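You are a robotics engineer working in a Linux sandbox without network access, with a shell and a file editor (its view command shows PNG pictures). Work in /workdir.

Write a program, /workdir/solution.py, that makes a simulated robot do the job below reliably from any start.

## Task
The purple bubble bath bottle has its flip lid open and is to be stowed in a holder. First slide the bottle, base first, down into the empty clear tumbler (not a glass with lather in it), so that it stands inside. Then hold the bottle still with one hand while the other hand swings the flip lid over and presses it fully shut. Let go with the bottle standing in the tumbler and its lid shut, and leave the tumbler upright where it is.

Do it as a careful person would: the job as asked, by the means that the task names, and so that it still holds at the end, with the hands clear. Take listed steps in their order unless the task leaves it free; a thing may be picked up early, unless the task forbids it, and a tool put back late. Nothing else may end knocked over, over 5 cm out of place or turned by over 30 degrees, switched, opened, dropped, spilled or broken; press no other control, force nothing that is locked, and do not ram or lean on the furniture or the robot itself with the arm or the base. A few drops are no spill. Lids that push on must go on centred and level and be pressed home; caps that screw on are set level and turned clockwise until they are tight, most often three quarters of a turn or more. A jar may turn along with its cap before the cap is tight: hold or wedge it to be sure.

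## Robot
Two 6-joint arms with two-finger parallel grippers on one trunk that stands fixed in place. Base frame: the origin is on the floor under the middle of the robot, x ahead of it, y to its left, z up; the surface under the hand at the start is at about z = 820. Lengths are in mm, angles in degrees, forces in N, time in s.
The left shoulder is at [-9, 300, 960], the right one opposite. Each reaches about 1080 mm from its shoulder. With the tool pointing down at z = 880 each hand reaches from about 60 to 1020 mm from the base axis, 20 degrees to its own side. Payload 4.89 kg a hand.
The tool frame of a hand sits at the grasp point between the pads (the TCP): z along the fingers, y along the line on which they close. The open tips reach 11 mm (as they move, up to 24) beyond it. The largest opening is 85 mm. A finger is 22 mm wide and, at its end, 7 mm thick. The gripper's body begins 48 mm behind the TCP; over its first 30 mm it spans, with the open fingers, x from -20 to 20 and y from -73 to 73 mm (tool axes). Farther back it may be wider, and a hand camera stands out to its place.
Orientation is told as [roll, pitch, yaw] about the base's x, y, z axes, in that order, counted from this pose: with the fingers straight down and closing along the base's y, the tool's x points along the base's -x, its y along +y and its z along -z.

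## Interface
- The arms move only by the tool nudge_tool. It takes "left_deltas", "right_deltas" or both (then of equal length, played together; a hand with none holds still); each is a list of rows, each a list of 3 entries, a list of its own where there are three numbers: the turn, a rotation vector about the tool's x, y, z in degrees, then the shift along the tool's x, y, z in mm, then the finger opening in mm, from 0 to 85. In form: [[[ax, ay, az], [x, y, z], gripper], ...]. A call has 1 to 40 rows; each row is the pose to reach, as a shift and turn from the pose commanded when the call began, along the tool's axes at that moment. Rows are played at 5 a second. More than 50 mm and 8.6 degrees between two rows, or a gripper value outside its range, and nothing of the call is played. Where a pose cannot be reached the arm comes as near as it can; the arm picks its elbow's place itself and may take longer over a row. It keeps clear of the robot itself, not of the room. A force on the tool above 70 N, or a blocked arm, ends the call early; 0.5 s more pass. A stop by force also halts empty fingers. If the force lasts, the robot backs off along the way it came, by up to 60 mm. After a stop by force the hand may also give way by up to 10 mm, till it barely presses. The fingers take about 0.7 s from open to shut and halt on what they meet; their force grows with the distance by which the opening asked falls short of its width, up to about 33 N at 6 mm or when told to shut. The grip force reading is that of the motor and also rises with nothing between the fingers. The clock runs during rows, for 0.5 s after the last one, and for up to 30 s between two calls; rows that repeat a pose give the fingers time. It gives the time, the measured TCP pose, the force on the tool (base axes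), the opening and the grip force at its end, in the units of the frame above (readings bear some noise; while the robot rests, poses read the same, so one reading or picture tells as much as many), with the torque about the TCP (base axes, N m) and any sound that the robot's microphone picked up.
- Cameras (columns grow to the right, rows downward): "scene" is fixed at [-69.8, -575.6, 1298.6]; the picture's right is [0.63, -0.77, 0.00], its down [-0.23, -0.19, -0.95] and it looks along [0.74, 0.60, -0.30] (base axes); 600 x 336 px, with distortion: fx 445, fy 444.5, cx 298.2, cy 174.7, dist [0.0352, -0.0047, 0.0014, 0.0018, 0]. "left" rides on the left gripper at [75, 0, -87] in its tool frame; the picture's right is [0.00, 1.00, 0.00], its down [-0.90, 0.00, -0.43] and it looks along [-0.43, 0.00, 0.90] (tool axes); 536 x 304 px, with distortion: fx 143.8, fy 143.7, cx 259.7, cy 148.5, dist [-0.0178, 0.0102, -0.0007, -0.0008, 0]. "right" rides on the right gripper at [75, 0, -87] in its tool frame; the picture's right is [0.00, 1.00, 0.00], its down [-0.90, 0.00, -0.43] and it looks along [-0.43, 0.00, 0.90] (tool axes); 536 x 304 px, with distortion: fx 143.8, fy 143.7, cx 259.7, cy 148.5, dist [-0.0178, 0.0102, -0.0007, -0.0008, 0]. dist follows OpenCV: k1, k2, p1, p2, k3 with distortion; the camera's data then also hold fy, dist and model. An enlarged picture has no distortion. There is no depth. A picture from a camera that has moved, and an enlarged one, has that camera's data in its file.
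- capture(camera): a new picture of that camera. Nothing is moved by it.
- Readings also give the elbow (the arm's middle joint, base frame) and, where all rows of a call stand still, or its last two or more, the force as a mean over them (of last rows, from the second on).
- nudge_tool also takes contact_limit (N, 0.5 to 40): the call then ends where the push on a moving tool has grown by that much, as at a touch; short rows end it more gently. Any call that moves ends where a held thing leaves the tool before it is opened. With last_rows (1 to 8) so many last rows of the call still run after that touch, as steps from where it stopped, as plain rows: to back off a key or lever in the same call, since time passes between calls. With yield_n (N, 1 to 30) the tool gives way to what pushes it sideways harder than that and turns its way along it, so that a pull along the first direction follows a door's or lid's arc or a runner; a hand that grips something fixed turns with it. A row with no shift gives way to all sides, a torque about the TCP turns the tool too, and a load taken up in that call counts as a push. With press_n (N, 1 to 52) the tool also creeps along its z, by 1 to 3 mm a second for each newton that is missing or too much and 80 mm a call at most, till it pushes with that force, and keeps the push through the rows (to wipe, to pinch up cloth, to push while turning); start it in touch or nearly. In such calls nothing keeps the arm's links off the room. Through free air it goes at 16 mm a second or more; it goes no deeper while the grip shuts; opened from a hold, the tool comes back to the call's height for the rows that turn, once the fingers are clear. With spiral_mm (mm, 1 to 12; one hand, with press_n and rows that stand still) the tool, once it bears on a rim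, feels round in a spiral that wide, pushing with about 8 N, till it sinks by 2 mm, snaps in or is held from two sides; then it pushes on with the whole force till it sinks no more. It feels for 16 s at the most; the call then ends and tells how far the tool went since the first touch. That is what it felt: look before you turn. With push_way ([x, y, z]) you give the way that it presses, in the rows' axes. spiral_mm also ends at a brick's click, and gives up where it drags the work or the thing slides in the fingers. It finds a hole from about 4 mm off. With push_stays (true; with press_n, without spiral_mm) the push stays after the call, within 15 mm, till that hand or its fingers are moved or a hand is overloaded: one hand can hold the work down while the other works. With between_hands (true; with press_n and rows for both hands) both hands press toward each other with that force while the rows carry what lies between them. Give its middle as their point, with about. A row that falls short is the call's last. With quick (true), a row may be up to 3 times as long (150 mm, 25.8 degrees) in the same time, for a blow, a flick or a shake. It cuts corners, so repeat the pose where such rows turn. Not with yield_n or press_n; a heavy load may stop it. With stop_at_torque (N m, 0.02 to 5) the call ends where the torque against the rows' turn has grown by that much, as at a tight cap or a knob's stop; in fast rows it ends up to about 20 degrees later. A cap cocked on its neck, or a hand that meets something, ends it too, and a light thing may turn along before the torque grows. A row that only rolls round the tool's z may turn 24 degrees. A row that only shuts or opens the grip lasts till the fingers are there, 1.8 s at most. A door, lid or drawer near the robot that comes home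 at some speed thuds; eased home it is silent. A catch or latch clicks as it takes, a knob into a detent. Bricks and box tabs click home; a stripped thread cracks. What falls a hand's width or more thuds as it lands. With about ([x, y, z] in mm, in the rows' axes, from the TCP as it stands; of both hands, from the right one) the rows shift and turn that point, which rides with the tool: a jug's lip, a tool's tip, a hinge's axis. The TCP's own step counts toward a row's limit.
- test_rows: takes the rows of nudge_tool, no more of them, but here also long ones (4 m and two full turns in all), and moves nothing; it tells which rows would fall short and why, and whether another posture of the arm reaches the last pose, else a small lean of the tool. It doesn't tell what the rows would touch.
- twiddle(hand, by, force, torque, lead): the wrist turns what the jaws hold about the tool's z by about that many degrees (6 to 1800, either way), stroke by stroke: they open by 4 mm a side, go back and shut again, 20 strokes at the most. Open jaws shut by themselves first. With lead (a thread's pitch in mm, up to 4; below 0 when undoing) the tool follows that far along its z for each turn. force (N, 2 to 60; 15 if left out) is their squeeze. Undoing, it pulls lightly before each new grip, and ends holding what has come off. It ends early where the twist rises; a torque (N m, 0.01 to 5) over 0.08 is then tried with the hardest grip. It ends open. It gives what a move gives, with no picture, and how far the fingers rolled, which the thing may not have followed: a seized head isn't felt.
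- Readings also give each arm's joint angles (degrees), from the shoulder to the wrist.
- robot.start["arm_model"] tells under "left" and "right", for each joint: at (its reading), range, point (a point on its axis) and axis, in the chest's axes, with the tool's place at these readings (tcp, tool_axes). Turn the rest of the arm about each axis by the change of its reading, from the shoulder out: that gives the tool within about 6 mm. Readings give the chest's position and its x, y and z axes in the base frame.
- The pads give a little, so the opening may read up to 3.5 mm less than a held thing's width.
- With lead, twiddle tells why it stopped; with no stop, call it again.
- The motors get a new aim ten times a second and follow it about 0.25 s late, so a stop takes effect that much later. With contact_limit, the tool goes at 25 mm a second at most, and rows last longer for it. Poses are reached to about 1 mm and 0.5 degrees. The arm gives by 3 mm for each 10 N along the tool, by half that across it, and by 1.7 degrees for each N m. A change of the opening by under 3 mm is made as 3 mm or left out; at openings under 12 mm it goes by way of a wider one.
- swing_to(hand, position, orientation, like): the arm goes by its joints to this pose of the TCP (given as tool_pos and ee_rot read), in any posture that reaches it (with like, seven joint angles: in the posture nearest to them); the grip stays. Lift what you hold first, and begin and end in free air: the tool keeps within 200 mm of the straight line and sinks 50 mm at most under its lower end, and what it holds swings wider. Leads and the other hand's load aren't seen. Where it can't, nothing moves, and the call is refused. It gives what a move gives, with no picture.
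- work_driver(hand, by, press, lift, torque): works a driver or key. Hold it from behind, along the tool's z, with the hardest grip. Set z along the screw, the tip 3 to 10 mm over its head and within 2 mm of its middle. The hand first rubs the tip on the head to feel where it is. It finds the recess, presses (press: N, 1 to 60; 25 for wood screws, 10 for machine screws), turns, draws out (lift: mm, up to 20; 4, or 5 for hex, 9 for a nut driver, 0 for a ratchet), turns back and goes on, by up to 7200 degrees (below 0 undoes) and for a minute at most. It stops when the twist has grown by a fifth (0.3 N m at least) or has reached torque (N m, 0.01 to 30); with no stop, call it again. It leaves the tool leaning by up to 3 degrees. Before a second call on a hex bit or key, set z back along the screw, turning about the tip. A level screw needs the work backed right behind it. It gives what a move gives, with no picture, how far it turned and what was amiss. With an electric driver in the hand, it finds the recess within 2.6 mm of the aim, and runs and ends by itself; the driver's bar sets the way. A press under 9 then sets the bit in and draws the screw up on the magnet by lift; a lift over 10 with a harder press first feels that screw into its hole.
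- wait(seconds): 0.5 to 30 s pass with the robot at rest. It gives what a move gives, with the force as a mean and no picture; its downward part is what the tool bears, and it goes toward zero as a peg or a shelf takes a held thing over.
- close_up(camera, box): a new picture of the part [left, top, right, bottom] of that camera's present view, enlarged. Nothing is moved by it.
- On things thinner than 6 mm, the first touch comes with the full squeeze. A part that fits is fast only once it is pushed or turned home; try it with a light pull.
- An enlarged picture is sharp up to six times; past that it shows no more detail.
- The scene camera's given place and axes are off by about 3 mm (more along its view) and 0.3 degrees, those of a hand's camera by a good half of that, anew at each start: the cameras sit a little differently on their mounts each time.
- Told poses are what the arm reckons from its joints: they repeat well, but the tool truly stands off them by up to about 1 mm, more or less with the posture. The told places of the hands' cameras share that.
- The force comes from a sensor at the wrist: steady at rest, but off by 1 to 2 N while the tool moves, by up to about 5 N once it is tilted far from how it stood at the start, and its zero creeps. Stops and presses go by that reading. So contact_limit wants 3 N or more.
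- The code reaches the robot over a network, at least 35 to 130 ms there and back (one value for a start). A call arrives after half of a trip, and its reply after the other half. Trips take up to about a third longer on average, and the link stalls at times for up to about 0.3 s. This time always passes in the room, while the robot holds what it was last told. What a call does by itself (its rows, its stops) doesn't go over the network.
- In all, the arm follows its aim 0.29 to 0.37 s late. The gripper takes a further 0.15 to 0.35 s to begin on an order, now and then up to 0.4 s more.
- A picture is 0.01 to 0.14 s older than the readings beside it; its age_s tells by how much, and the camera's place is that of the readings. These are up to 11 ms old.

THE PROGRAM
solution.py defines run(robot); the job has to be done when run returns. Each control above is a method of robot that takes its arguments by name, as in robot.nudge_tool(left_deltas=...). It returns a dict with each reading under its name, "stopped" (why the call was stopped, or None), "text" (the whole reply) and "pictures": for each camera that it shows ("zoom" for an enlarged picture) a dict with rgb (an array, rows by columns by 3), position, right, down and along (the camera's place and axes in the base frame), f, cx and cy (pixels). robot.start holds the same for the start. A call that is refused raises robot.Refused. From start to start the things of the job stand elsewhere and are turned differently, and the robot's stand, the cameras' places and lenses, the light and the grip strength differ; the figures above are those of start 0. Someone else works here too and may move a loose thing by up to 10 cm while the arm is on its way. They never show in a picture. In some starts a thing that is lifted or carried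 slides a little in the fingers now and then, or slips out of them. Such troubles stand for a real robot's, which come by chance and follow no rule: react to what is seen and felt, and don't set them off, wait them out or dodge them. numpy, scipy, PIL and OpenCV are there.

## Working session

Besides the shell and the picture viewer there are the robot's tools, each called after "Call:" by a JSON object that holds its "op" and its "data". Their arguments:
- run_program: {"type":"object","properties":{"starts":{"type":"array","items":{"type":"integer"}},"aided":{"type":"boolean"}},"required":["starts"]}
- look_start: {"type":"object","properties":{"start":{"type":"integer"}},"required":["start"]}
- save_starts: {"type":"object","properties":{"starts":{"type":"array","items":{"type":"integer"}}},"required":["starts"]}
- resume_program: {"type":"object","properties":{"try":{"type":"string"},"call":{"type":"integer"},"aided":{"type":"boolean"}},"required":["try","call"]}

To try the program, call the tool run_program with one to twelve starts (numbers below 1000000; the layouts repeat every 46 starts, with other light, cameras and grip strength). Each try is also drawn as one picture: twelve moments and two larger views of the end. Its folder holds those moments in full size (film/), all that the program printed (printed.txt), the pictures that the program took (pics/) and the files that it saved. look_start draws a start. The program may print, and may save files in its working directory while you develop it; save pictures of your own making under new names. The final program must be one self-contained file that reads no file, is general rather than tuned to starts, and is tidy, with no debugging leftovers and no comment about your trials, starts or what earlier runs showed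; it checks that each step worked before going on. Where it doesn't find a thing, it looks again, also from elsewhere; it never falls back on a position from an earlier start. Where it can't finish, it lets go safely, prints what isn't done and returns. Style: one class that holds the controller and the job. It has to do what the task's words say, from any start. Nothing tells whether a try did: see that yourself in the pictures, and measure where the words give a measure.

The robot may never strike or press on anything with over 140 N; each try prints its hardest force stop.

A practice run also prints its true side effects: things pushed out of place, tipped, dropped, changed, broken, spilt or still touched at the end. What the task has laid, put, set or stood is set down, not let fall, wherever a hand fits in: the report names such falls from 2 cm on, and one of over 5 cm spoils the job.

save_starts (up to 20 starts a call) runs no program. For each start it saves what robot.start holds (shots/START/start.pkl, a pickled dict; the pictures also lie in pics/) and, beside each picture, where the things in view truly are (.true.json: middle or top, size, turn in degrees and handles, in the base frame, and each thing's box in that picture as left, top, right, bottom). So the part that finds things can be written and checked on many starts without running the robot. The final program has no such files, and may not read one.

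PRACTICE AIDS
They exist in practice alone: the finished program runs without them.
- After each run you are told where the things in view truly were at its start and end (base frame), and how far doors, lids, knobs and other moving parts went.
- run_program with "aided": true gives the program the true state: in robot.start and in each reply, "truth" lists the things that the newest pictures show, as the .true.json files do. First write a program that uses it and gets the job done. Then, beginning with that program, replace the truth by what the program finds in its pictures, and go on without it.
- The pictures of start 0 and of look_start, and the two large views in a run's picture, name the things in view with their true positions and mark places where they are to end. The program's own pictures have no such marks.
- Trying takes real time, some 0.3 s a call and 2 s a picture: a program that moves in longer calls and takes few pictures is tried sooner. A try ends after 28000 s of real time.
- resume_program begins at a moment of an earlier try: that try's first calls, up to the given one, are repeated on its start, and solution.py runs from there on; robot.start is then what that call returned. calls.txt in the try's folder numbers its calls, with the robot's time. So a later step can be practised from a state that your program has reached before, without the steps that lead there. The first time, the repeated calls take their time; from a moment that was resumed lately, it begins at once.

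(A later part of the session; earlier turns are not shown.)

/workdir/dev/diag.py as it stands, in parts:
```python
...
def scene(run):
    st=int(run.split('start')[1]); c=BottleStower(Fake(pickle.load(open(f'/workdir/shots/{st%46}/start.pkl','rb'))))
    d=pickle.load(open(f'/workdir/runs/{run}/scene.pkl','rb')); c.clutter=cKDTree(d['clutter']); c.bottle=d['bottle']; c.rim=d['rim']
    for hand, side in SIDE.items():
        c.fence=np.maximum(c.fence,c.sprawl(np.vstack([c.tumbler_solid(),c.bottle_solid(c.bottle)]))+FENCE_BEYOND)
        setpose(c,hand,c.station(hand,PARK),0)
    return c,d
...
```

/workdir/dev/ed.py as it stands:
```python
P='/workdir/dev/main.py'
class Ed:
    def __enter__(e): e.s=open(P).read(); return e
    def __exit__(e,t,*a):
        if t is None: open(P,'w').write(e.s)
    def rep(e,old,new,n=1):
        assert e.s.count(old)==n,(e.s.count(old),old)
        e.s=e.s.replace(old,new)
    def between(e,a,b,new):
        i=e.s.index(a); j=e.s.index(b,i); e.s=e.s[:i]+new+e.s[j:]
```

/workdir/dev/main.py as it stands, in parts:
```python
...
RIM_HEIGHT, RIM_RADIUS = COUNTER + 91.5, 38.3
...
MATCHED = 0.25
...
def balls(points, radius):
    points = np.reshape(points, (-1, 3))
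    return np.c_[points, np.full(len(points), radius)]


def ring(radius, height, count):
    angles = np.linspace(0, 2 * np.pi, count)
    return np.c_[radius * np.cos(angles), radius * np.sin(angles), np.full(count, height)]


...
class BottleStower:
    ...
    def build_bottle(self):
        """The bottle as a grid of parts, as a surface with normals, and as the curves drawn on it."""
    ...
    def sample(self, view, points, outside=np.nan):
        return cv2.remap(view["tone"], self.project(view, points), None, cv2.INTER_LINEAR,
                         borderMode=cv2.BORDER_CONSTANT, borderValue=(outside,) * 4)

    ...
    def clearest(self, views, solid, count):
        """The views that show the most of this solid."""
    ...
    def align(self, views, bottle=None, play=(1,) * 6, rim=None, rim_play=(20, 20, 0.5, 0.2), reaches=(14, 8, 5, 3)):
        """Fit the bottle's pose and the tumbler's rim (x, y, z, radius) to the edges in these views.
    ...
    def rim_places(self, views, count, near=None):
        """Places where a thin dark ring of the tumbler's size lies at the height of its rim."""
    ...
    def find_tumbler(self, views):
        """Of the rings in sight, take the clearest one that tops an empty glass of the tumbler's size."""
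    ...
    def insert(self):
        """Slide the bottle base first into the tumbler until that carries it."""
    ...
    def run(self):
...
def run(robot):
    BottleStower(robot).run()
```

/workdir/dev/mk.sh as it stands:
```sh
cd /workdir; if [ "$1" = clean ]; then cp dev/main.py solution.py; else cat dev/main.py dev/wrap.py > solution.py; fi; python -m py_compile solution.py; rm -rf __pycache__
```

Call:
{"op": "run_program", "data": {"starts": [34,35,36,37,38,39,40,41,42,43,44,45]}}

```text
start 34: the program ran to its end; ended at 185 s after 114 calls; force stops 0; side effects: none; picture: runs/038_start34/film.png
truly, at the start (base frame, mm): bubble bath bottle middle [521.0, 423.0, 908.0], turned -5.0 degrees; spare tumbler middle [509.0, 129.0, 866.0], turned -87.0 degrees; bubble bath bottle flip lid middle [524.0, 453.0, 1014.0], turned to 110.0 degrees (shut 0.0, open 150.0); lid middle [430.0, 594.0, 964.0], turned -90.0 degrees; deodorant can middle [430.0, 594.0, 897.0], turned -90.0 degrees; white lid middle [685.0, 495.0, 1030.0], turned -60.0 degrees
truly, at the end (base frame, mm): bubble bath bottle middle [510.0, 130.0, 943.0], turned -73.0 degrees; spare tumbler middle [509.0, 129.0, 866.0], turned -88.0 degrees; bubble bath bottle flip lid middle [511.0, 132.0, 1036.0], turned to -0.0 degrees (shut 0.0, open 150.0); lid middle [430.0, 594.0, 964.0], turned -90.0 degrees
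truly, parts that move: bubble bath bottle flip lid turns from 0 (shut) to 150 (open) degrees: 110 at the start, -0 to 110.4 on the way, -0 at the end; dish soap pump slides from 0 (shut) to 15 (open) mm: -0 at the start, -0 to -0 on the way, -0 at the end; foam soap pump slides from 0 (shut) to 15 (open) mm: -0 at the start, -0 to -0 on the way, -0 at the end; tap lever turns from 0 (shut) to 25 (open) degrees: -0 at the start, -0 to -0 on the way, -0 at the end; temperature lever turns from -45 (shut) to 45 (open) degrees: -3 at the start, -3 to -3 on the way, -3 at the end; socket lid turns from 0 (shut) to 100 (open) degrees: -0 at the start, -0 to -0 on the way, -0 at the end; brown hair clip wing turns from 0 (shut) to 50 (open) degrees: -0 at the start, -0 to -0 on the way, -0 at the end; drain stopper turns from 0 (shut) to 90 (open) degrees: 90 at the start, 90 to 90 on the way, 90 at the end
Done: the bottle stands in the tumbler with its lid shut.

start 35: the program ran to its end; ended at 234 s after 143 calls; force stops 0; side effects: none; picture: runs/038_start35/film.png
truly, at the start (base frame, mm): bubble bath bottle middle [595.0, -78.0, 908.0], turned -128.0 degrees; spare tumbler middle [442.0, -194.0, 866.0], turned -121.0 degrees; bubble bath bottle flip lid middle [619.0, -96.0, 1014.0], turned to 110.0 degrees (shut 0.0, open 150.0); white lid middle [905.0, -205.0, 1030.0], turned -105.0 degrees
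truly, at the end (base frame, mm): bubble bath bottle middle [436.0, -194.0, 941.0], turned 179.0 degrees; spare tumbler middle [444.0, -195.0, 866.0], turned -121.0 degrees; bubble bath bottle flip lid middle [427.0, -192.0, 1033.0], turned to -0.0 degrees (shut 0.0, open 150.0)
truly, parts that move: bubble bath bottle flip lid turns from 0 (shut) to 150 (open) degrees: 110 at the start, -0 to 110.3 on the way, -0 at the end; wall cabinet mirror door turns from 0 (shut) to 105 (open) degrees: 0 at the start, 0 to 0 on the way, 0 at the end; dish soap pump slides from 0 (shut) to 15 (open) mm: -0 at the start, -0 to -0 on the way, -0 at the end; top right drawer slides from 0 (shut) to 380 (open) mm: 0 at the start, 0 to 0 on the way, 0 at the end
Setback: the tumbler is not in sight.
Done: the bottle stands in the tumbler with its lid shut.

start 36: the program ran to its end; ended at 181 s after 109 calls; force stops 0; side effects: none; picture: runs/038_start36/film.png
truly, at the start (base frame, mm): bubble bath bottle middle [758.0, 81.0, 908.0], turned -10.0 degrees; spare tumbler middle [517.0, -214.0, 866.0], turned 101.0 degrees; bubble bath bottle flip lid middle [763.0, 110.0, 1014.0], turned to 110.0 degrees (shut 0.0, open 150.0); white lid middle [870.0, -170.0, 1030.0], turned -105.0 degrees; lid middle [845.0, 216.0, 964.0], turned -135.0 degrees
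truly, at the end (base frame, mm): bubble bath bottle middle [518.0, -217.0, 943.0], turned -60.0 degrees; spare tumbler middle [516.0, -214.0, 866.0], turned 102.0 degrees; bubble bath bottle flip lid middle [519.0, -221.0, 1035.0], turned to -0.0 degrees (shut 0.0, open 150.0)
truly, parts that move: bubble bath bottle flip lid turns from 0 (shut) to 150 (open) degrees: 110 at the start, -0 to 110.3 on the way, -0 at the end; wall cabinet mirror door turns from 0 (shut) to 105 (open) degrees: 0 at the start, 0 to 0 on the way, 0 at the end; dish soap pump slides from 0 (shut) to 15 (open) mm: -0 at the start, -0 to -0 on the way, -0 at the end; top right drawer slides from 0 (shut) to 380 (open) mm: 0 at the start, 0 to 0 on the way, 0 at the end; top left drawer slides from 0 (shut) to 380 (open) mm: 0 at the start, 0 to 0 on the way, 0 at the end
Done: the bottle stands in the tumbler with its lid shut.

start 37: the program ran to its end; ended at 300 s after 181 calls; force stops 0; side effects: none; picture: runs/038_start37/film.png
truly, at the start (base frame, mm): bubble bath bottle middle [749.0, 77.0, 908.0], turned -34.0 degrees; spare tumbler middle [735.0, -61.0, 866.0], turned -108.0 degrees; bubble bath bottle flip lid middle [766.0, 102.0, 1014.0], turned to 110.0 degrees (shut 0.0, open 150.0); white lid middle [834.0, -205.0, 1030.0], turned -105.0 degrees; water bottle middle [834.0, -205.0, 926.0], turned -105.0 degrees; dish soap pump middle [934.0, -229.0, 991.0], slid to -0.0 (shut 0.0, open 15.0)
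truly, at the end (base frame, mm): bubble bath bottle middle [740.0, -66.0, 942.0], turned -48.0 degrees; spare tumbler middle [734.0, -60.0, 866.0], turned -107.0 degrees; bubble bath bottle flip lid middle [746.0, -72.0, 1034.0], turned to -0.0 degrees (shut 0.0, open 150.0)
truly, parts that move: bubble bath bottle flip lid turns from 0 (shut) to 150 (open) degrees: 110 at the start, -0 to 110.9 on the way, -0 at the end; dish soap pump slides from 0 (shut) to 15 (open) mm: -0 at the start, -0 to -0 on the way, -0 at the end; wall cabinet mirror door turns from 0 (shut) to 105 (open) degrees: 0 at the start, 0 to 0 on the way, 0 at the end; top right drawer slides from 0 (shut) to 380 (open) mm: 0 at the start, 0 to 0 on the way, 0 at the end; top left drawer slides from 0 (shut) to 380 (open) mm: 0 at the start, 0 to 0 on the way, 0 at the end; brown hair clip wing turns from 0 (shut) to 50 (open) degrees: -0 at the start, -0 to -0 on the way, -0 at the end; hair dryer switch slides from 0 (shut) to 22 (open) mm: -0 at the start, -0 to -0 on the way, -0 at the end
Setback: the bottle has slid too far in the fingers.
Done: the bottle stands in the tumbler with its lid shut.

start 38: the program ran to its end; ended at 193 s after 111 calls; force stops 0; side effects: none; picture: runs/038_start38/film.png
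truly, at the start (base frame, mm): bubble bath bottle middle [718.0, 142.0, 908.0], turned 98.0 degrees; spare tumbler middle [848.0, -169.0, 866.0], turned 115.0 degrees; bubble bath bottle flip lid middle [688.0, 138.0, 1014.0], turned to 110.0 degrees (shut 0.0, open 150.0)
truly, at the end (base frame, mm): bubble bath bottle middle [848.0, -166.0, 945.0], turned 37.0 degrees; spare tumbler middle [848.0, -169.0, 866.0], turned 115.0 degrees; bubble bath bottle flip lid middle [849.0, -163.0, 1038.0], turned to -0.0 degrees (shut 0.0, open 150.0)
truly, parts that move: bubble bath bottle flip lid turns from 0 (shut) to 150 (open) degrees: 110 at the start, -0 to 113.6 on the way, -0 at the end; top right drawer slides from 0 (shut) to 380 (open) mm: 0 at the start, 0 to 0 on the way, 0 at the end; drain stopper turns from 0 (shut) to 90 (open) degrees: 90 at the start, 90 to 90 on the way, 90 at the end
Done: the bottle stands in the tumbler with its lid shut.

start 39: the program ran to its end; ended at 185 s after 107 calls; force stops 0; side effects: none; picture: runs/038_start39/film.png
truly, at the start (base frame, mm): bubble bath bottle middle [764.0, -11.0, 908.0], turned -77.0 degrees; spare tumbler middle [576.0, -242.0, 866.0], turned -7.0 degrees; bubble bath bottle flip lid middle [793.0, -4.0, 1014.0], turned to 110.0 degrees (shut 0.0, open 150.0); white lid middle [870.0, -170.0, 1030.0], turned -105.0 degrees; lid middle [782.0, 103.0, 964.0], turned -135.0 degrees
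truly, at the end (base frame, mm): bubble bath bottle middle [576.0, -244.0, 943.0], turned -121.0 degrees; spare tumbler middle [575.0, -242.0, 866.0], turned -9.0 degrees; bubble bath bottle flip lid middle [576.0, -245.0, 1036.0], turned to -0.0 degrees (shut 0.0, open 150.0)
truly, parts that move: bubble bath bottle flip lid turns from 0 (shut) to 150 (open) degrees: 110 at the start, -0 to 110.3 on the way, -0 at the end; wall cabinet mirror door turns from 0 (shut) to 105 (open) degrees: 0 at the start, 0 to 0 on the way, 0 at the end; dish soap pump slides from 0 (shut) to 15 (open) mm: -0 at the start, -0 to -0 on the way, -0 at the end; top right drawer slides from 0 (shut) to 380 (open) mm: 0 at the start, 0 to 0 on the way, 0 at the end; brown hair clip wing turns from 0 (shut) to 50 (open) degrees: -0 at the start, -0 to -0 on the way, -0 at the end; hair dryer switch slides from 0 (shut) to 22 (open) mm: -0 at the start, -0 to -0 on the way, -0 at the end
Done: the bottle stands in the tumbler with its lid shut.

start 40: the program ran to its end; ended at 223 s after 124 calls; force stops 0; side effects: none; picture: runs/038_start40/film.png
truly, at the start (base frame, mm): bubble bath bottle middle [571.0, 514.0, 908.0], turned 106.0 degrees; spare tumbler middle [395.0, 214.0, 866.0], turned 171.0 degrees; bubble bath bottle flip lid middle [542.0, 506.0, 1014.0], turned to 110.0 degrees (shut 0.0, open 150.0); lid middle [430.0, 567.0, 964.0], turned -90.0 degrees; deodorant can middle [430.0, 567.0, 897.0], turned -90.0 degrees; white lid middle [685.0, 495.0, 1030.0], turned -60.0 degrees
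truly, at the end (base frame, mm): bubble bath bottle middle [401.0, 213.0, 941.0], turned 0.0 degrees; spare tumbler middle [393.0, 214.0, 866.0], turned 172.0 degrees; bubble bath bottle flip lid middle [411.0, 211.0, 1033.0], turned to -0.0 degrees (shut 0.0, open 150.0); lid middle [430.0, 567.0, 964.0], turned -90.0 degrees
truly, parts that move: bubble bath bottle flip lid turns from 0 (shut) to 150 (open) degrees: 110 at the start, -0 to 110.4 on the way, -0 at the end; dish soap pump slides from 0 (shut) to 15 (open) mm: -0 at the start, -0 to -0 on the way, -0 at the end; foam soap pump slides from 0 (shut) to 15 (open) mm: -0 at the start, -0 to -0 on the way, -0 at the end; tap lever turns from 0 (shut) to 25 (open) degrees: -0 at the start, -0 to -0 on the way, -0 at the end; temperature lever turns from -45 (shut) to 45 (open) degrees: -3 at the start, -3 to -3 on the way, -3 at the end; socket lid turns from 0 (shut) to 100 (open) degrees: -0 at the start, -0 to -0 on the way, -0 at the end; brown hair clip wing turns from 0 (shut) to 50 (open) degrees: -0 at the start, -0 to -0 on the way, -0 at the end; hair dryer switch slides from 0 (shut) to 22 (open) mm: -0 at the start, -0 to -0 on the way, -0 at the end
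Done: the bottle stands in the tumbler with its lid shut.

start 41: the program ran to its end; ended at 339 s after 183 calls; force stops 0; side effects: none; picture: runs/038_start41/film.png
truly, at the start (base frame, mm): bubble bath bottle middle [420.0, 570.0, 908.0], turned 100.0 degrees; spare tumbler middle [476.0, 89.0, 866.0], turned -60.0 degrees; bubble bath bottle flip lid middle [391.0, 564.0, 1014.0], turned to 110.0 degrees (shut 0.0, open 150.0); lid middle [430.0, 709.0, 964.0], turned -90.0 degrees; deodorant can middle [430.0, 709.0, 897.0], turned -90.0 degrees; wall cabinet mirror door middle [41.0, 987.0, 1429.0], turned to 0.0 degrees (shut 0.0, open 105.0); box of gauze pads middle [70.0, 1062.0, 1397.0], turned -2.0 degrees
truly, at the end (base frame, mm): bubble bath bottle middle [478.0, 85.0, 944.0], turned -74.0 degrees; spare tumbler middle [477.0, 90.0, 866.0], turned -56.0 degrees; bubble bath bottle flip lid middle [479.0, 78.0, 1036.0], turned to -0.0 degrees (shut 0.0, open 150.0)
truly, parts that move: bubble bath bottle flip lid turns from 0 (shut) to 150 (open) degrees: 110 at the start, -0 to 110.3 on the way, -0 at the end; wall cabinet mirror door turns from 0 (shut) to 105 (open) degrees: 0 at the start, 0 to 0 on the way, 0 at the end; dish soap pump slides from 0 (shut) to 15 (open) mm: -0 at the start, -0 to -0 on the way, -0 at the end; foam soap pump slides from 0 (shut) to 15 (open) mm: -0 at the start, -0 to -0 on the way, -0 at the end; tap lever turns from 0 (shut) to 25 (open) degrees: -0 at the start, -0 to -0 on the way, -0 at the end; temperature lever turns from -45 (shut) to 45 (open) degrees: -3 at the start, -3 to -3 on the way, -3 at the end; socket lid turns from 0 (shut) to 100 (open) degrees: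 -0 at the start, -0 to -0 on the way, -0 at the end; top right drawer slides from 0 (shut) to 380 (open) mm: 0 at the start, 0 to 0 on the way, 0 at the end
Setback: the lid does not stay shut.
Done: the bottle stands in the tumbler with its lid shut.

start 42: the program ran to its end; ended at 232 s after 127 calls; force stops 0; side effects: none; picture: runs/038_start42/film.png
truly, at the start (base frame, mm): bubble bath bottle middle [348.0, 460.0, 908.0], turned -148.0 degrees; spare tumbler middle [538.0, 348.0, 866.0], turned -24.0 degrees; bubble bath bottle flip lid middle [364.0, 435.0, 1014.0], turned to 110.0 degrees (shut 0.0, open 150.0); white lid middle [685.0, 495.0, 1030.0], turned -60.0 degrees; water bottle middle [685.0, 495.0, 926.0], turned -60.0 degrees; dish soap pump middle [773.0, 549.0, 991.0], slid to -0.0 (shut 0.0, open 15.0); lid middle [430.0, 853.0, 964.0], turned -90.0 degrees
truly, at the end (base frame, mm): bubble bath bottle middle [539.0, 347.0, 946.0], turned -156.0 degrees; spare tumbler middle [539.0, 348.0, 866.0], turned -21.0 degrees; bubble bath bottle flip lid middle [540.0, 346.0, 1038.0], turned to -0.0 degrees (shut 0.0, open 150.0)
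truly, parts that move: bubble bath bottle flip lid turns from 0 (shut) to 150 (open) degrees: 110 at the start, -0 to 110.3 on the way, -0 at the end; dish soap pump slides from 0 (shut) to 15 (open) mm: -0 at the start, -0 to -0 on the way, -0 at the end; foam soap pump slides from 0 (shut) to 15 (open) mm: -0 at the start, -0 to -0 on the way, -0 at the end; tap lever turns from 0 (shut) to 25 (open) degrees: -0 at the start, -0 to -0 on the way, -0 at the end; temperature lever turns from -45 (shut) to 45 (open) degrees: -3 at the start, -3 to -3 on the way, -3 at the end; socket lid turns from 0 (shut) to 100 (open) degrees: -0 at the start, -0 to -0 on the way, -0 at the end; top right drawer slides from 0 (shut) to 380 (open) mm: 0 at the start, 0 to 0 on the way, 0 at the end; brown hair clip wing turns from 0 (shut) to 50 (open) degrees: -0 at the start, -0 to -0 on the way, -0 at the end
Done: the bottle stands in the tumbler with its lid shut.

start 43: the program ran to its end; ended at 585 s after 333 calls; force stops 0; side effects: none; picture: runs/038_start43/film.png
truly, at the start (base frame, mm): bubble bath bottle middle [355.0, 528.0, 908.0], turned 96.0 degrees; spare tumbler middle [541.0, 241.0, 866.0], turned -71.0 degrees; bubble bath bottle flip lid middle [325.0, 525.0, 1014.0], turned to 110.0 degrees (shut 0.0, open 150.0); lid middle [430.0, 700.0, 964.0], turned -90.0 degrees; white lid middle [685.0, 495.0, 1030.0], turned -60.0 degrees; deodorant can middle [430.0, 700.0, 897.0], turned -90.0 degrees
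truly, at the end (base frame, mm): bubble bath bottle middle [540.0, 240.0, 943.0], turned -84.0 degrees; spare tumbler middle [541.0, 241.0, 866.0], turned -70.0 degrees; bubble bath bottle flip lid middle [538.0, 239.0, 1035.0], turned to -0.0 degrees (shut 0.0, open 150.0)
truly, parts that move: bubble bath bottle flip lid turns from 0 (shut) to 150 (open) degrees: 110 at the start, 0 to 110 on the way, -0 at the end; dish soap pump slides from 0 (shut) to 15 (open) mm: -0 at the start, -0 to -0 on the way, -0 at the end; foam soap pump slides from 0 (shut) to 15 (open) mm: -0 at the start, -0 to -0 on the way, -0 at the end; tap lever turns from 0 (shut) to 25 (open) degrees: -0 at the start, -0 to -0 on the way, -0 at the end; temperature lever turns from -45 (shut) to 45 (open) degrees: -3 at the start, -3 to -3 on the way, -3 at the end; socket lid turns from 0 (shut) to 100 (open) degrees: -0 at the start, -0 to -0 on the way, -0 at the end; top right drawer slides from 0 (shut) to 380 (open) mm: 0 at the start, 0 to 0 on the way, 0 at the end; brown hair clip wing turns from 0 (shut) to 50 (open) degrees: -0 at the start, -0 to -0 on the way, -0 at the end
Setback: the bottle has slid too far in the fingers.
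Setback: the bottle has slid too far in the fingers.
Setback: the bottle has slipped out of the hand.
Done: the bottle stands in the tumbler with its lid shut.

start 44: the program ran to its end; ended at 186 s after 107 calls; force stops 0; side effects: none; picture: runs/038_start44/film.png
truly, at the start (base frame, mm): bubble bath bottle middle [640.0, -18.0, 908.0], turned 180.0 degrees; spare tumbler middle [665.0, -174.0, 866.0], turned 34.0 degrees; bubble bath bottle flip lid middle [640.0, -47.0, 1014.0], turned to 110.0 degrees (shut 0.0, open 150.0); lid middle [771.0, 21.0, 964.0], turned -135.0 degrees; deodorant can middle [771.0, 21.0, 897.0], turned -135.0 degrees; white lid middle [870.0, -240.0, 1030.0], turned -105.0 degrees
truly, at the end (base frame, mm): bubble bath bottle middle [670.0, -177.0, 942.0], turned 156.0 degrees; spare tumbler middle [664.0, -174.0, 866.0], turned 36.0 degrees; bubble bath bottle flip lid middle [677.0, -182.0, 1034.0], turned to -0.0 degrees (shut 0.0, open 150.0)
truly, parts that move: bubble bath bottle flip lid turns from 0 (shut) to 150 (open) degrees: 110 at the start, -0 to 110.3 on the way, -0 at the end; wall cabinet mirror door turns from 0 (shut) to 105 (open) degrees: 0 at the start, 0 to 0 on the way, 0 at the end; dish soap pump slides from 0 (shut) to 15 (open) mm: -0 at the start, -0 to -0 on the way, -0 at the end; top right drawer slides from 0 (shut) to 380 (open) mm: 0 at the start, 0 to 0 on the way, 0 at the end; brown hair clip wing turns from 0 (shut) to 50 (open) degrees: -0 at the start, -0 to -0 on the way, -0 at the end
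Done: the bottle stands in the tumbler with its lid shut.

start 45: the program ran to its end; ended at 188 s after 111 calls; force stops 0; side effects: none; picture: runs/038_start45/film.png
truly, at the start (base frame, mm): bubble bath bottle middle [694.0, 127.0, 908.0], turned -50.0 degrees; spare tumbler middle [674.0, -88.0, 866.0], turned -74.0 degrees; bubble bath bottle flip lid middle [716.0, 146.0, 1014.0], turned to 110.0 degrees (shut 0.0, open 150.0); white lid middle [834.0, -205.0, 1030.0], turned -105.0 degrees; water bottle middle [834.0, -205.0, 926.0], turned -105.0 degrees; wall cabinet mirror door middle [726.0, 599.0, 1429.0], turned to 0.0 degrees (shut 0.0, open 105.0); dish soap pump middle [934.0, -229.0, 991.0], slid to -0.0 (shut 0.0, open 15.0)
truly, at the end (base frame, mm): bubble bath bottle middle [675.0, -89.0, 942.0], turned -37.0 degrees; spare tumbler middle [673.0, -87.0, 866.0], turned -71.0 degrees; bubble bath bottle flip lid middle [678.0, -92.0, 1035.0], turned to -0.0 degrees (shut 0.0, open 150.0)
truly, parts that move: bubble bath bottle flip lid turns from 0 (shut) to 150 (open) degrees: 110 at the start, -0 to 110.3 on the way, -0 at the end; wall cabinet mirror door turns from 0 (shut) to 105 (open) degrees: 0 at the start, 0 to 0 on the way, 0 at the end; dish soap pump slides from 0 (shut) to 15 (open) mm: -0 at the start, -0 to -0 on the way, -0 at the end; top right drawer slides from 0 (shut) to 380 (open) mm: 0 at the start, 0 to 0 on the way, 0 at the end; top left drawer slides from 0 (shut) to 380 (open) mm: 0 at the start, 0 to 0 on the way, 0 at the end; brown hair clip wing turns from 0 (shut) to 50 (open) degrees: -0 at the start, -0 to -0 on the way, -0 at the end
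Done: the bottle stands in the tumbler with its lid shut.
```

View /workdir/runs/038_start41/film.png

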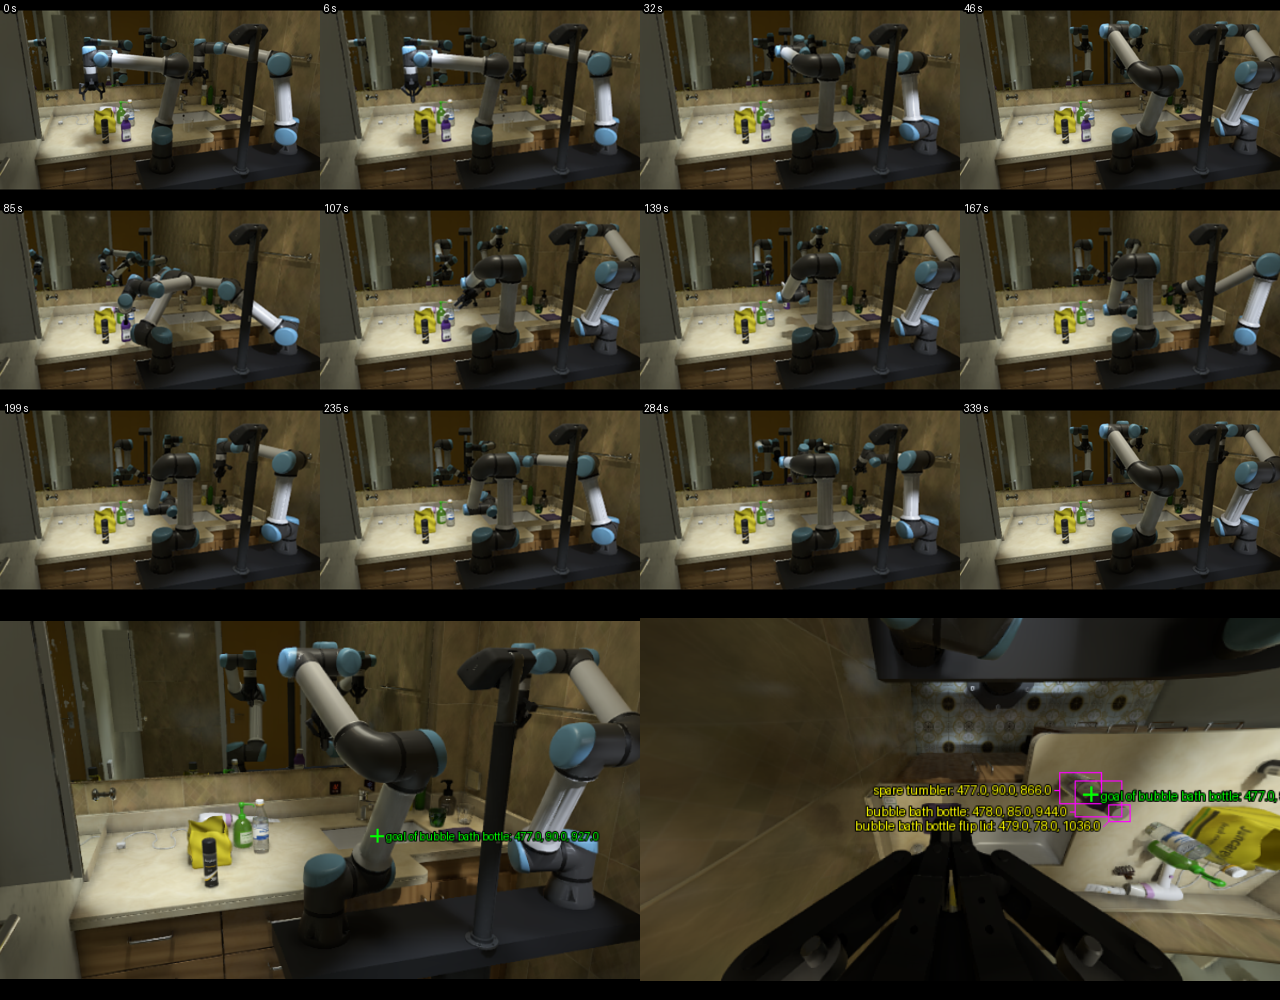

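View /workdir/runs/038_start43/film.png

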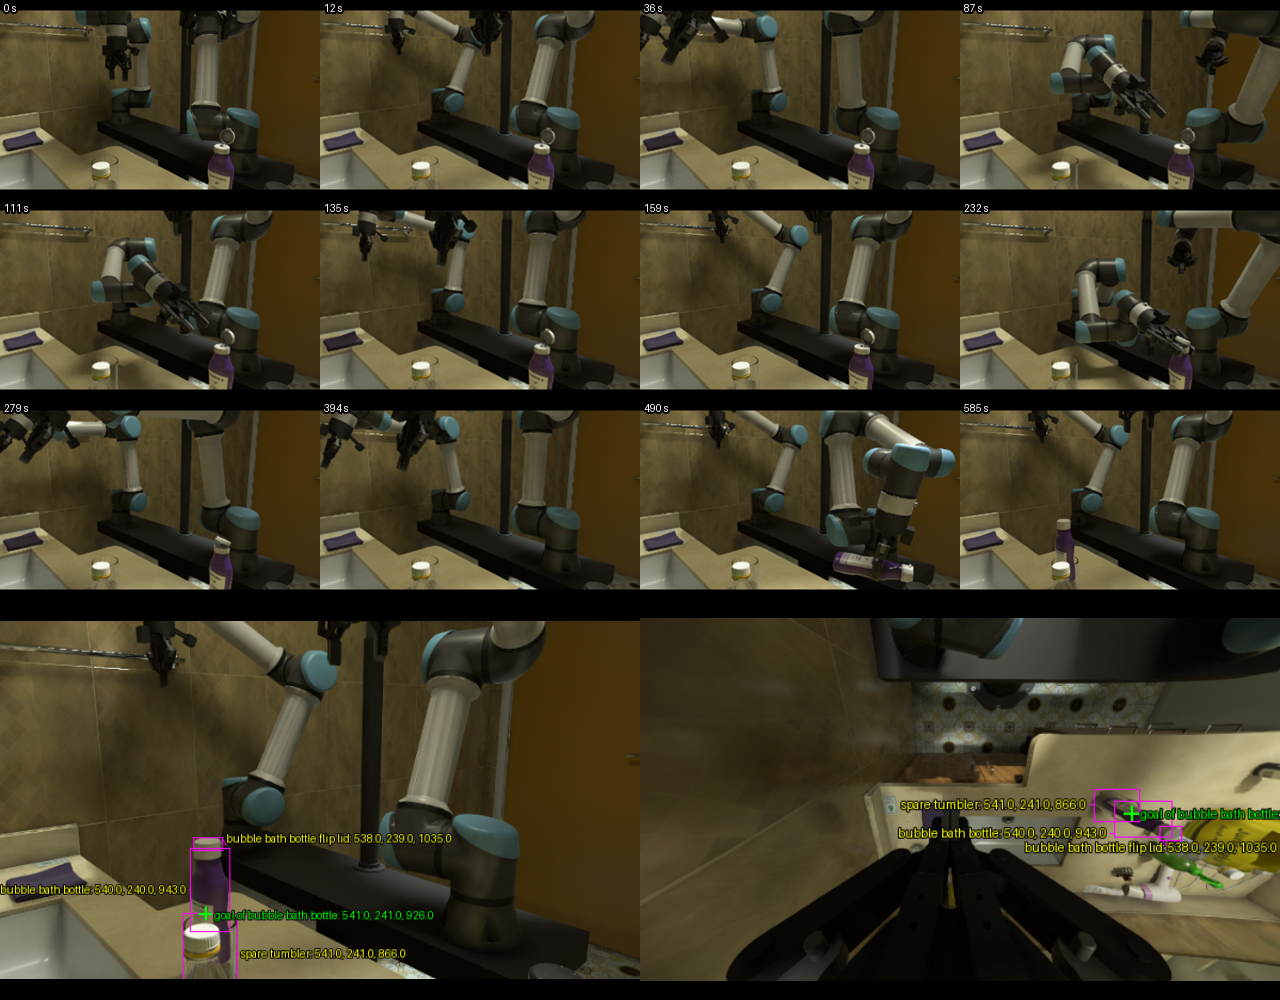

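```bash
cd /workdir; ls runs/038_start41; sed -n '85,135p' runs/038_start41/calls.txt | cut -c1-170; ls runs/038_start41/pics | tail -60 | tr '\n' ' '
```

```text
calls.txt
film
film.png
pics
printed.txt
solution.py
85 153.3 s close_up
86 157.4 s nudge_tool
87 157.5 s close_up
88 157.6 s close_up
89 157.6 s close_up
90 162.6 s nudge_tool
91 167.1 s nudge_tool
92 167.1 s close_up
93 167.2 s close_up
94 167.3 s close_up
95 173.4 s nudge_tool
96 176.0 s nudge_tool
97 176.1 s close_up
98 176.2 s close_up
99 176.2 s close_up
100 178.7 s nudge_tool
101 181.6 s nudge_tool
102 183.5 s nudge_tool
103 186.3 s nudge_tool
104 188.1 s nudge_tool
105 192.4 s nudge_tool
106 192.5 s close_up
107 192.6 s close_up
108 192.6 s close_up
109 198.7 s nudge_tool
110 201.2 s nudge_tool
111 201.2 s close_up
112 201.3 s close_up
113 201.4 s close_up
114 203.9 s nudge_tool
115 205.4 s nudge_tool
116 207.1 s nudge_tool
117 209.8 s nudge_tool
118 211.6 s nudge_tool
119 215.9 s nudge_tool
120 216.0 s close_up
121 216.1 s close_up
122 216.1 s close_up
123 222.2 s nudge_tool
124 224.6 s nudge_tool
125 224.7 s close_up
126 224.8 s close_up
127 224.8 s close_up
128 227.3 s nudge_tool
129 228.5 s nudge_tool
130 230.3 s nudge_tool
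131 233.0 s nudge_tool
132 234.8 s nudge_tool
133 239.1 s nudge_tool
134 239.2 s close_up
135 239.2 s close_up
144_zoom.json 144_zoom.png 145_zoom.json 145_zoom.png 146_zoom.json 146_zoom.png 150_zoom.json 150_zoom.png 151_zoom.json 151_zoom.png 152_zoom.json 152_zoom.png 160_zoom.json 160_zoom.png 161_zoom.json 161_zoom.png 162_zoom.json 162_zoom.png 169_left.json 169_left.png 170_right.json 170_right.png 171_scene.json 171_scene.png 174_right.json 174_right.png 176_left.json 176_left.png 178_right.json 178_right.png 180_left.json 180_left.png 182_right.json 182_right.png 185_left.json 185_left.png 187_right.json 187_right.png 189_left.json 189_left.png 191_right.json 191_right.png 193_left.json 193_left.png 195_right.json 195_right.png 197_left.json 197_left.png 199_right.json 199_right.png 202_left.json 202_left.png 205_scene.json 205_scene.png 209_zoom.json 209_zoom.png 210_zoom.json 210_zoom.png 211_zoom.json 211_zoom.png 
```

```bash
cd /workdir; ls runs/038_start41/pics/*_zoom.png | tail -24 | sed 's/.*\///' | tr '\n' ' '; python - <<'E'
import glob
from PIL import Image, ImageDraw
fs=sorted(glob.glob('runs/038_start41/pics/*_zoom.png'))[-24:]
W=Image.new('RGB',(6*250,4*250))
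for i,f in enumerate(fs):
    im=Image.open(f).convert('RGB'); im.thumbnail((248,248)); ImageDraw.Draw(im).text((2,2),f.split('/')[-1][:3],fill='yellow'); W.paste(im,((i%6)*250,(i//6)*250))
W.save('view/z41.png')
E
```

```text
112_zoom.png 113_zoom.png 114_zoom.png 118_zoom.png 119_zoom.png 120_zoom.png 128_zoom.png 129_zoom.png 130_zoom.png 134_zoom.png 135_zoom.png 136_zoom.png 144_zoom.png 145_zoom.png 146_zoom.png 150_zoom.png 151_zoom.png 152_zoom.png 160_zoom.png 161_zoom.png 162_zoom.png 209_zoom.png 210_zoom.png 211_zoom.png 
```

View /workdir/view/z41.png

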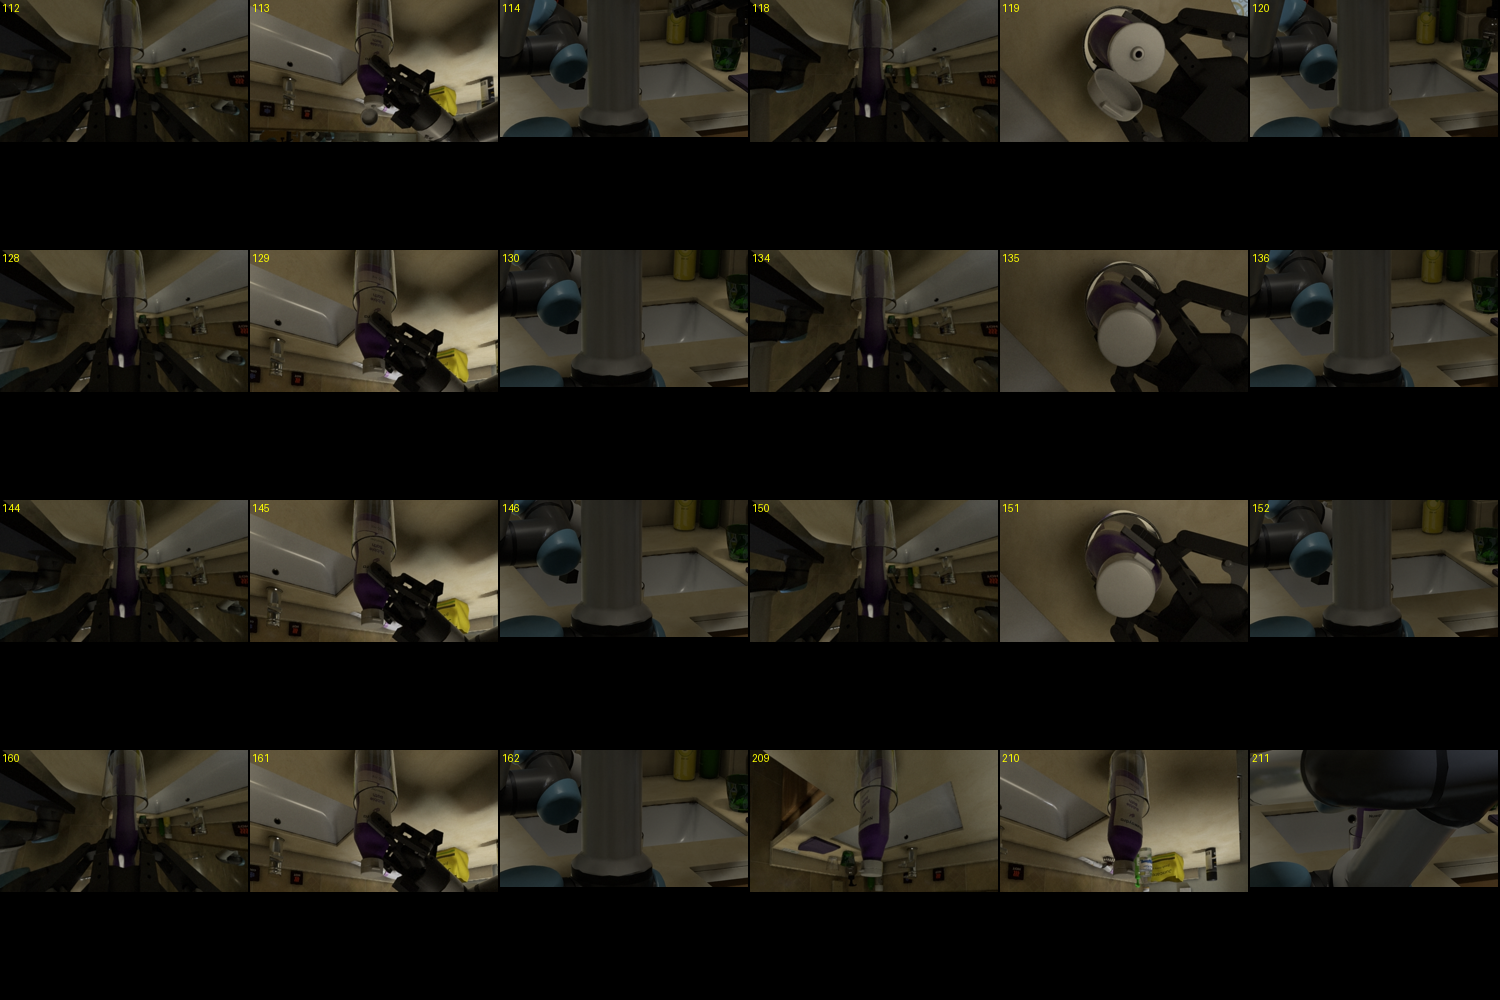

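```bash
cd /workdir; ls runs/038_start35/pics/*.png | head -40 | sed 's/.*\///' | tr '\n' ' '; cat runs/038_start35/pics/$(ls runs/038_start35/pics | grep left.json | head -1) | cut -c1-700; ls dev
```

```text
000_left.png 000_right.png 000_scene.png 001_left.png 002_right.png 003_scene.png 004_left.png 005_right.png 006_scene.png 011_left.png 014_right.png 016_left.png 018_right.png 021_left.png 023_right.png 025_left.png 028_right.png 030_left.png 032_right.png 035_left.png 037_right.png 039_left.png 042_right.png 046_scene.png 047_left.png 048_right.png 049_scene.png 051_left.png 053_right.png 056_left.png 058_right.png 060_left.png 063_right.png 065_left.png 067_right.png 070_left.png 072_right.png 074_left.png 077_right.png 079_left.png {"position": [310.4, 52.7, 1314.7], "right": [-0.0007, 1.0, 0.0002], "down": [0.902, 0.0005, 0.4318], "along": [0.4318, 0.0004, -0.902], "f": 143.8, "cx": 259.7, "cy": 148.5, "fy": 143.7, "dist": [-0.0178, 0.0102, -0.0007, -0.0008, 0], "model": "radial", "age_s": 0.025}
calib.py
cl.py
cloud013_start10.pkl
cloud013_start31.pkl
cloud014_start10.pkl
cloud014_start3.pkl
cloud10.pkl
cloud16.pkl
cloud2.pkl
cloud3.pkl
collect.py
common.py
data.py
diag.py
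dry.py
ed.py
exp1.py
exp_seat.py
exp_seat2.py
exp_self.py
exp_str.py
fit.py
kin.py
kin_body.py
lg.py
lie.py
main.py
main_017.py
main_018.py
main_025.py
main_028.py
main_033.py
main_035.py
main_037.py
mc.py
mk.sh
mont.py
off.py
p1.py
probe.py
rect.py
st.py
summ.py
t1.py
t2.py
trace.py
unwrap.py
wrap.py
```

```bash
cd /workdir; cat > dev/replay.py <<'E'
"""Replay find_tumbler on the survey pictures of a run."""
import os; os.environ['OMP_NUM_THREADS']='1'
import sys; sys.path.insert(0,'/workdir/dev')
import glob,json,numpy as np
from PIL import Image
from main import *
def blank():
    c=BottleStower.__new__(BottleStower); c.hand_solids={}; c.build_bottle(); c.rim=None; c.lid_angle=110; c.bottle=None; return c
def prep(c,view,camera):
    rgb = cv2.GaussianBlur(view["rgb"].astype(np.float32), (0, 0), 0.6 if "dist" in view else 1.0)
    red, green, blue = rgb.transpose(2, 0, 1)
    purple = np.clip((np.minimum(1.4 * red, blue) - green) / (np.maximum(blue, green) + 10) / 0.3, 0, 1)
    view = {key: np.asarray(value) for key, value in view.items()}
    view.setdefault('arms',np.array([[0,0,-999,1.]]))
    return dict(view, camera=camera, tone=np.dstack([np.log(rgb + 12), purple]))
def load(c,run,first=6,count=18):
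    fs=sorted(f for f in glob.glob(f'/workdir/runs/{run}/pics/*.png') if 'zoom' not in f)[first:first+count]
    return [prep(c,dict(json.load(open(f[:-3]+'json')),rgb=np.array(Image.open(f).convert('RGB'))),f.split('_')[-1][:-4]) for f in fs]
def detail(c,views,n=3):
    out=[]
    for place in c.rim_places(views,n):
        glass = balls(np.vstack([ring(RIM_RADIUS, -depth, 12) for depth in (0, 85)]) + place, 0)
        shown = c.clearest(views, glass, 7)
        f = c.align(shown, rim=np.r_[place, RIM_RADIUS], rim_play=(20, 20, 15, 4)); rim=f['rim']
        g = c.align(shown, rim=np.r_[rim[:2], RIM_HEIGHT, RIM_RADIUS], reaches=(6, 4))
        inside = np.stack([ring(radius, -72, 24) for radius in (4, 10, 16)]) + rim[:3]
        around = np.stack([ring(radius, -91, 24) for radius in (50, 58, 66)]) + rim[:3]
        tones = [[c.sample(view, points, 0) for points in (inside, around)] for view in shown]
        tints = np.median([[tone[..., 2] - tone[..., 0] for tone in pair] for pair in tones], axis=(2, 3))
        out.append((place[:2],rim,f['rim_match'],g['rim_match'],np.median(tints[:,0]-tints[:,1])))
    return out
if __name__=='__main__':
    c=blank()
    for first in (6,24):
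        for p,rim,m1,m2,t in detail(c,load(c,sys.argv[1],first),5): print(first,p,(rim-(0,0,RIM_HEIGHT,RIM_RADIUS)).round(1),round(m1,2),round(m2,2),round(t,3))
E
python dev/replay.py 038_start35
```

```text
6 [ 441. -197.] [ 443.4 -200.4   -9.8    1.8] 0.58 0.55 -0.002
6 [ 894. -185.] [ 895.1 -180.8    5.7   -4.5] 0.19 0.15 0.033
6 [531. 190.] [ 5.343e+02  1.937e+02 -4.600e+00 -2.000e-01] 0.18 0.17 0.01
6 [600. 217.] [602.5 215.8  -1.8   2.4] 0.2 0.18 -0.051
6 [501.  49.] [503.1  48.4 -14.7   2.6] 0.21 0.18 0.026
24 [ 441. -197.] [ 443.5 -200.7   -8.     1.7] 0.61 0.55 -0.009
24 [507. 148.] [504.1 149.4   2.2   1.6] 0.22 0.21 -0.043
24 [ 960. -104.] [ 9.507e+02 -1.027e+02  5.200e+00 -1.000e-01] 0.18 0.18 -0.396
24 [ 939. -236.] [ 927.9 -226.5    8.8   -0. ] 0.19 0.2 0.178
24 [1089.  -65.] [ 1.0983e+03 -6.7400e+01 -2.2000e+00 -1.0000e-01] 0.13 0.13 0.047
```

```bash
cd /workdir; cat > dev/tstat.py <<'E'
import sys; sys.path.insert(0,'/workdir/dev')
from replay import *
import pickle
c=blank(); runs=[r for r in sorted(glob.glob('/workdir/runs/*')) if int(r.split('/')[-1][:3])>=25 and (os.path.exists(r+'/scene.pkl') or '/038' in r)]
res={}
for r in runs[int(sys.argv[1])::2]:
    n=r.split('/')[-1]
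    views=[prep(c,v,v['camera']) for v in pickle.load(open(r+'/scene.pkl','rb'))['views']] if os.path.exists(r+'/scene.pkl') else load(c,n)
    res[n]=detail(c,views,4)
pickle.dump(res,open(f'/tmp/tstat{sys.argv[1]}.pkl','wb'))
E
time (python dev/tstat.py 0 & python dev/tstat.py 1; wait); python - <<'E'
import pickle,numpy as np
R={**pickle.load(open('/tmp/tstat0.pkl','rb')),**pickle.load(open('/tmp/tstat1.pkl','rb'))}
print(len(R)); T=[];O=[]
for n,rs in sorted(R.items()):
    rs=sorted(rs,key=lambda r:-r[3]); 
    T.append((n,*rs[0][1][:2],rs[0][1][2]-911.5,rs[0][1][3]-38.3,*rs[0][2:]))
    for r in rs[1:]:
        if r[3]>0.27 or r[2]>0.3: O.append((n,*r[1][:2],r[1][2]-911.5,r[1][3]-38.3,*r[2:]))
A=np.array([t[1:] for t in T]); print(np.percentile(A[:,2:],[0,5,50,95,100],axis=0).round(2))
for t in T:
    if abs(t[3])>5 or abs(t[4])>1.5 or t[6]<0.4 or t[7]>0.06: print('T',t[0],np.round(t[1:],2).tolist())
for t in O: print('O',t[0],np.round(t[1:],2).tolist())
E
```

```text
83
[[-9.76 -0.79  0.39  0.41 -0.06]
 [-5.31 -0.16  0.5   0.46 -0.03]
 [-0.69  0.29  0.61  0.6   0.  ]
 [ 3.16  0.86  0.76  0.74  0.02]
 [ 4.08  1.82  0.78  0.79  0.05]]
T 027_start2 [507.13, -224.18, -5.73, 0.38, 0.62, 0.61, 0.0]
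T 028_start66 [483.28, -241.76, -6.89, 0.15, 0.6, 0.58, 0.03]
T 036_start105 [606.47, -224.67, -5.35, 0.78, 0.54, 0.54, -0.0]
T 038_start35 [443.42, -200.42, -9.76, 1.82, 0.58, 0.55, -0.0]
T 038_start43 [541.87, 240.93, -6.06, 0.9, 0.54, 0.56, 0.0]
O 025_start12 [776.21, -528.7, 1.21, -1.0, 0.42, 0.45, 0.21]
O 025_start18 [774.02, -479.85, 0.07, -1.08, 0.41, 0.42, 0.22]
O 025_start19 [867.78, -168.84, -19.26, -4.44, 0.3, 0.12, 0.13]
O 025_start22 [866.67, -167.86, -16.27, -4.42, 0.31, 0.14, 0.09]
O 027_start19 [868.25, -168.64, -20.6, -4.92, 0.31, 0.12, 0.12]
O 027_start27 [782.04, -482.03, -8.04, -0.43, 0.47, 0.43, 0.21]
O 027_start30 [786.19, -483.41, -6.98, -0.57, 0.34, 0.32, 0.22]
O 027_start33 [776.84, -479.33, 4.31, -1.15, 0.35, 0.36, 0.2]
O 028_start33 [782.62, -483.58, -4.89, -0.46, 0.37, 0.34, 0.21]
O 028_start62 [765.46, 506.1, -3.51, -4.96, 0.31, 0.27, 0.08]
O 028_start73 [779.07, -480.43, -3.67, -0.58, 0.43, 0.39, 0.18]
O 033_start51 [777.55, -479.47, 0.33, -1.03, 0.43, 0.41, 0.21]
O 033_start54 [784.62, -482.26, -6.29, -0.44, 0.38, 0.37, 0.18]
O 033_start73 [779.27, -480.54, -3.95, -0.54, 0.41, 0.36, 0.18]
O 033_start76 [784.02, -482.03, -6.18, -0.5, 0.42, 0.41, 0.21]
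O 033_start79 [784.94, -483.61, -9.39, -0.11, 0.51, 0.44, 0.21]
O 035_start51 [783.7, -484.37, -9.65, -0.19, 0.45, 0.37, 0.21]
O 035_start62 [780.7, -534.19, -9.63, -0.85, 0.31, 0.23, 0.22]
O 035_start79 [785.27, -483.8, -9.58, -0.08, 0.49, 0.45, 0.2]
O 036_start103 [867.11, -167.75, -18.68, -5.91, 0.31, 0.19, 0.1]
O 036_start104 [783.69, -533.46, -10.69, -0.87, 0.32, 0.22, 0.21]
O 036_start110 [782.32, -483.88, -4.77, -0.61, 0.35, 0.33, 0.18]
O 036_start97 [777.65, -478.06, -2.0, -0.99, 0.41, 0.4, 0.21]
O 036_start99 [869.61, -169.66, -18.72, -3.81, 0.31, 0.11, 0.12]
O 037_start19 [867.96, -168.65, -19.66, -4.48, 0.3, 0.09, 0.13]
O 037_start22 [867.39, -168.24, -17.11, -4.44, 0.31, 0.15, 0.09]
O 037_start8 [779.01, -480.46, 0.1, -0.7, 0.48, 0.46, 0.2]
O 038_start34 [781.36, -483.14, -7.89, -0.18, 0.46, 0.47, 0.21]
O 038_start40 [780.89, -485.38, -4.81, -0.26, 0.5, 0.49, 0.19]
O 038_start41 [783.73, -485.14, -7.95, -0.06, 0.35, 0.35, 0.23]
O 038_start42 [783.09, -484.4, -7.03, -0.74, 0.38, 0.34, 0.17]
O 038_start43 [781.77, -484.67, -9.5, -0.23, 0.46, 0.44, 0.21]
real	0m52.394s
user	1m40.610s
sys	0m1.245s
```

```bash
cd /workdir; cat > /tmp/e.py <<'E'
import sys; sys.path.insert(0,'/workdir/dev')
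from ed import Ed
with Ed() as e:
    e.rep("if abs(rim[2] - RIM_HEIGHT) < 9 and abs(rim[3] - RIM_RADIUS) < 2.5:","if abs(rim[2] - RIM_HEIGHT) < 15 and abs(rim[3] - RIM_RADIUS) < 3:")
    e.rep('''if best is None or best["rim_match"] < 0.8 * MATCHED:''','''if best is None or best["rim_match"] < MATCHED * (1.2 if self.rim is None else 0.8):''')
    e.rep("tints[:, 1]) > 0.13","tints[:, 1]) > 0.12")
E
python /tmp/e.py; cat > dev/tcheck.py <<'E'
import sys; sys.path.insert(0,'/workdir/dev')
from replay import *
import pickle
c=blank(); runs=[r for r in sorted(glob.glob('/workdir/runs/*')) if int(r.split('/')[-1][:3])>=25 and (os.path.exists(r+'/scene.pkl') or '/038' in r)]
R={**pickle.load(open('/tmp/tstat0.pkl','rb')),**pickle.load(open('/tmp/tstat1.pkl','rb'))}; E=[]
for r in runs[int(sys.argv[1])::2]:
    n=r.split('/')[-1]
    views=[prep(c,v,v['camera']) for v in pickle.load(open(r+'/scene.pkl','rb'))['views']] if os.path.exists(r+'/scene.pkl') else load(c,n)
    c.rim=None
    try: c.find_tumbler(views)
    except RuntimeError as e: print(n,e); continue
    E.append(norm(c.rim[:2]-max(R[n],key=lambda r:r[3])[1][:2]))
    if n=='038_start35': print(c.rim.round(1))
print(len(E),round(max(E),1))
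E
python dev/tcheck.py 0 & python dev/tcheck.py 1; wait; awk 'length>120{print FILENAME": "FNR": "length}' dev/main.py; sh dev/mk.sh clean
```

```text
41 3.4
[ 441.5 -200.2  911.4   38.4]
42 2.7
```

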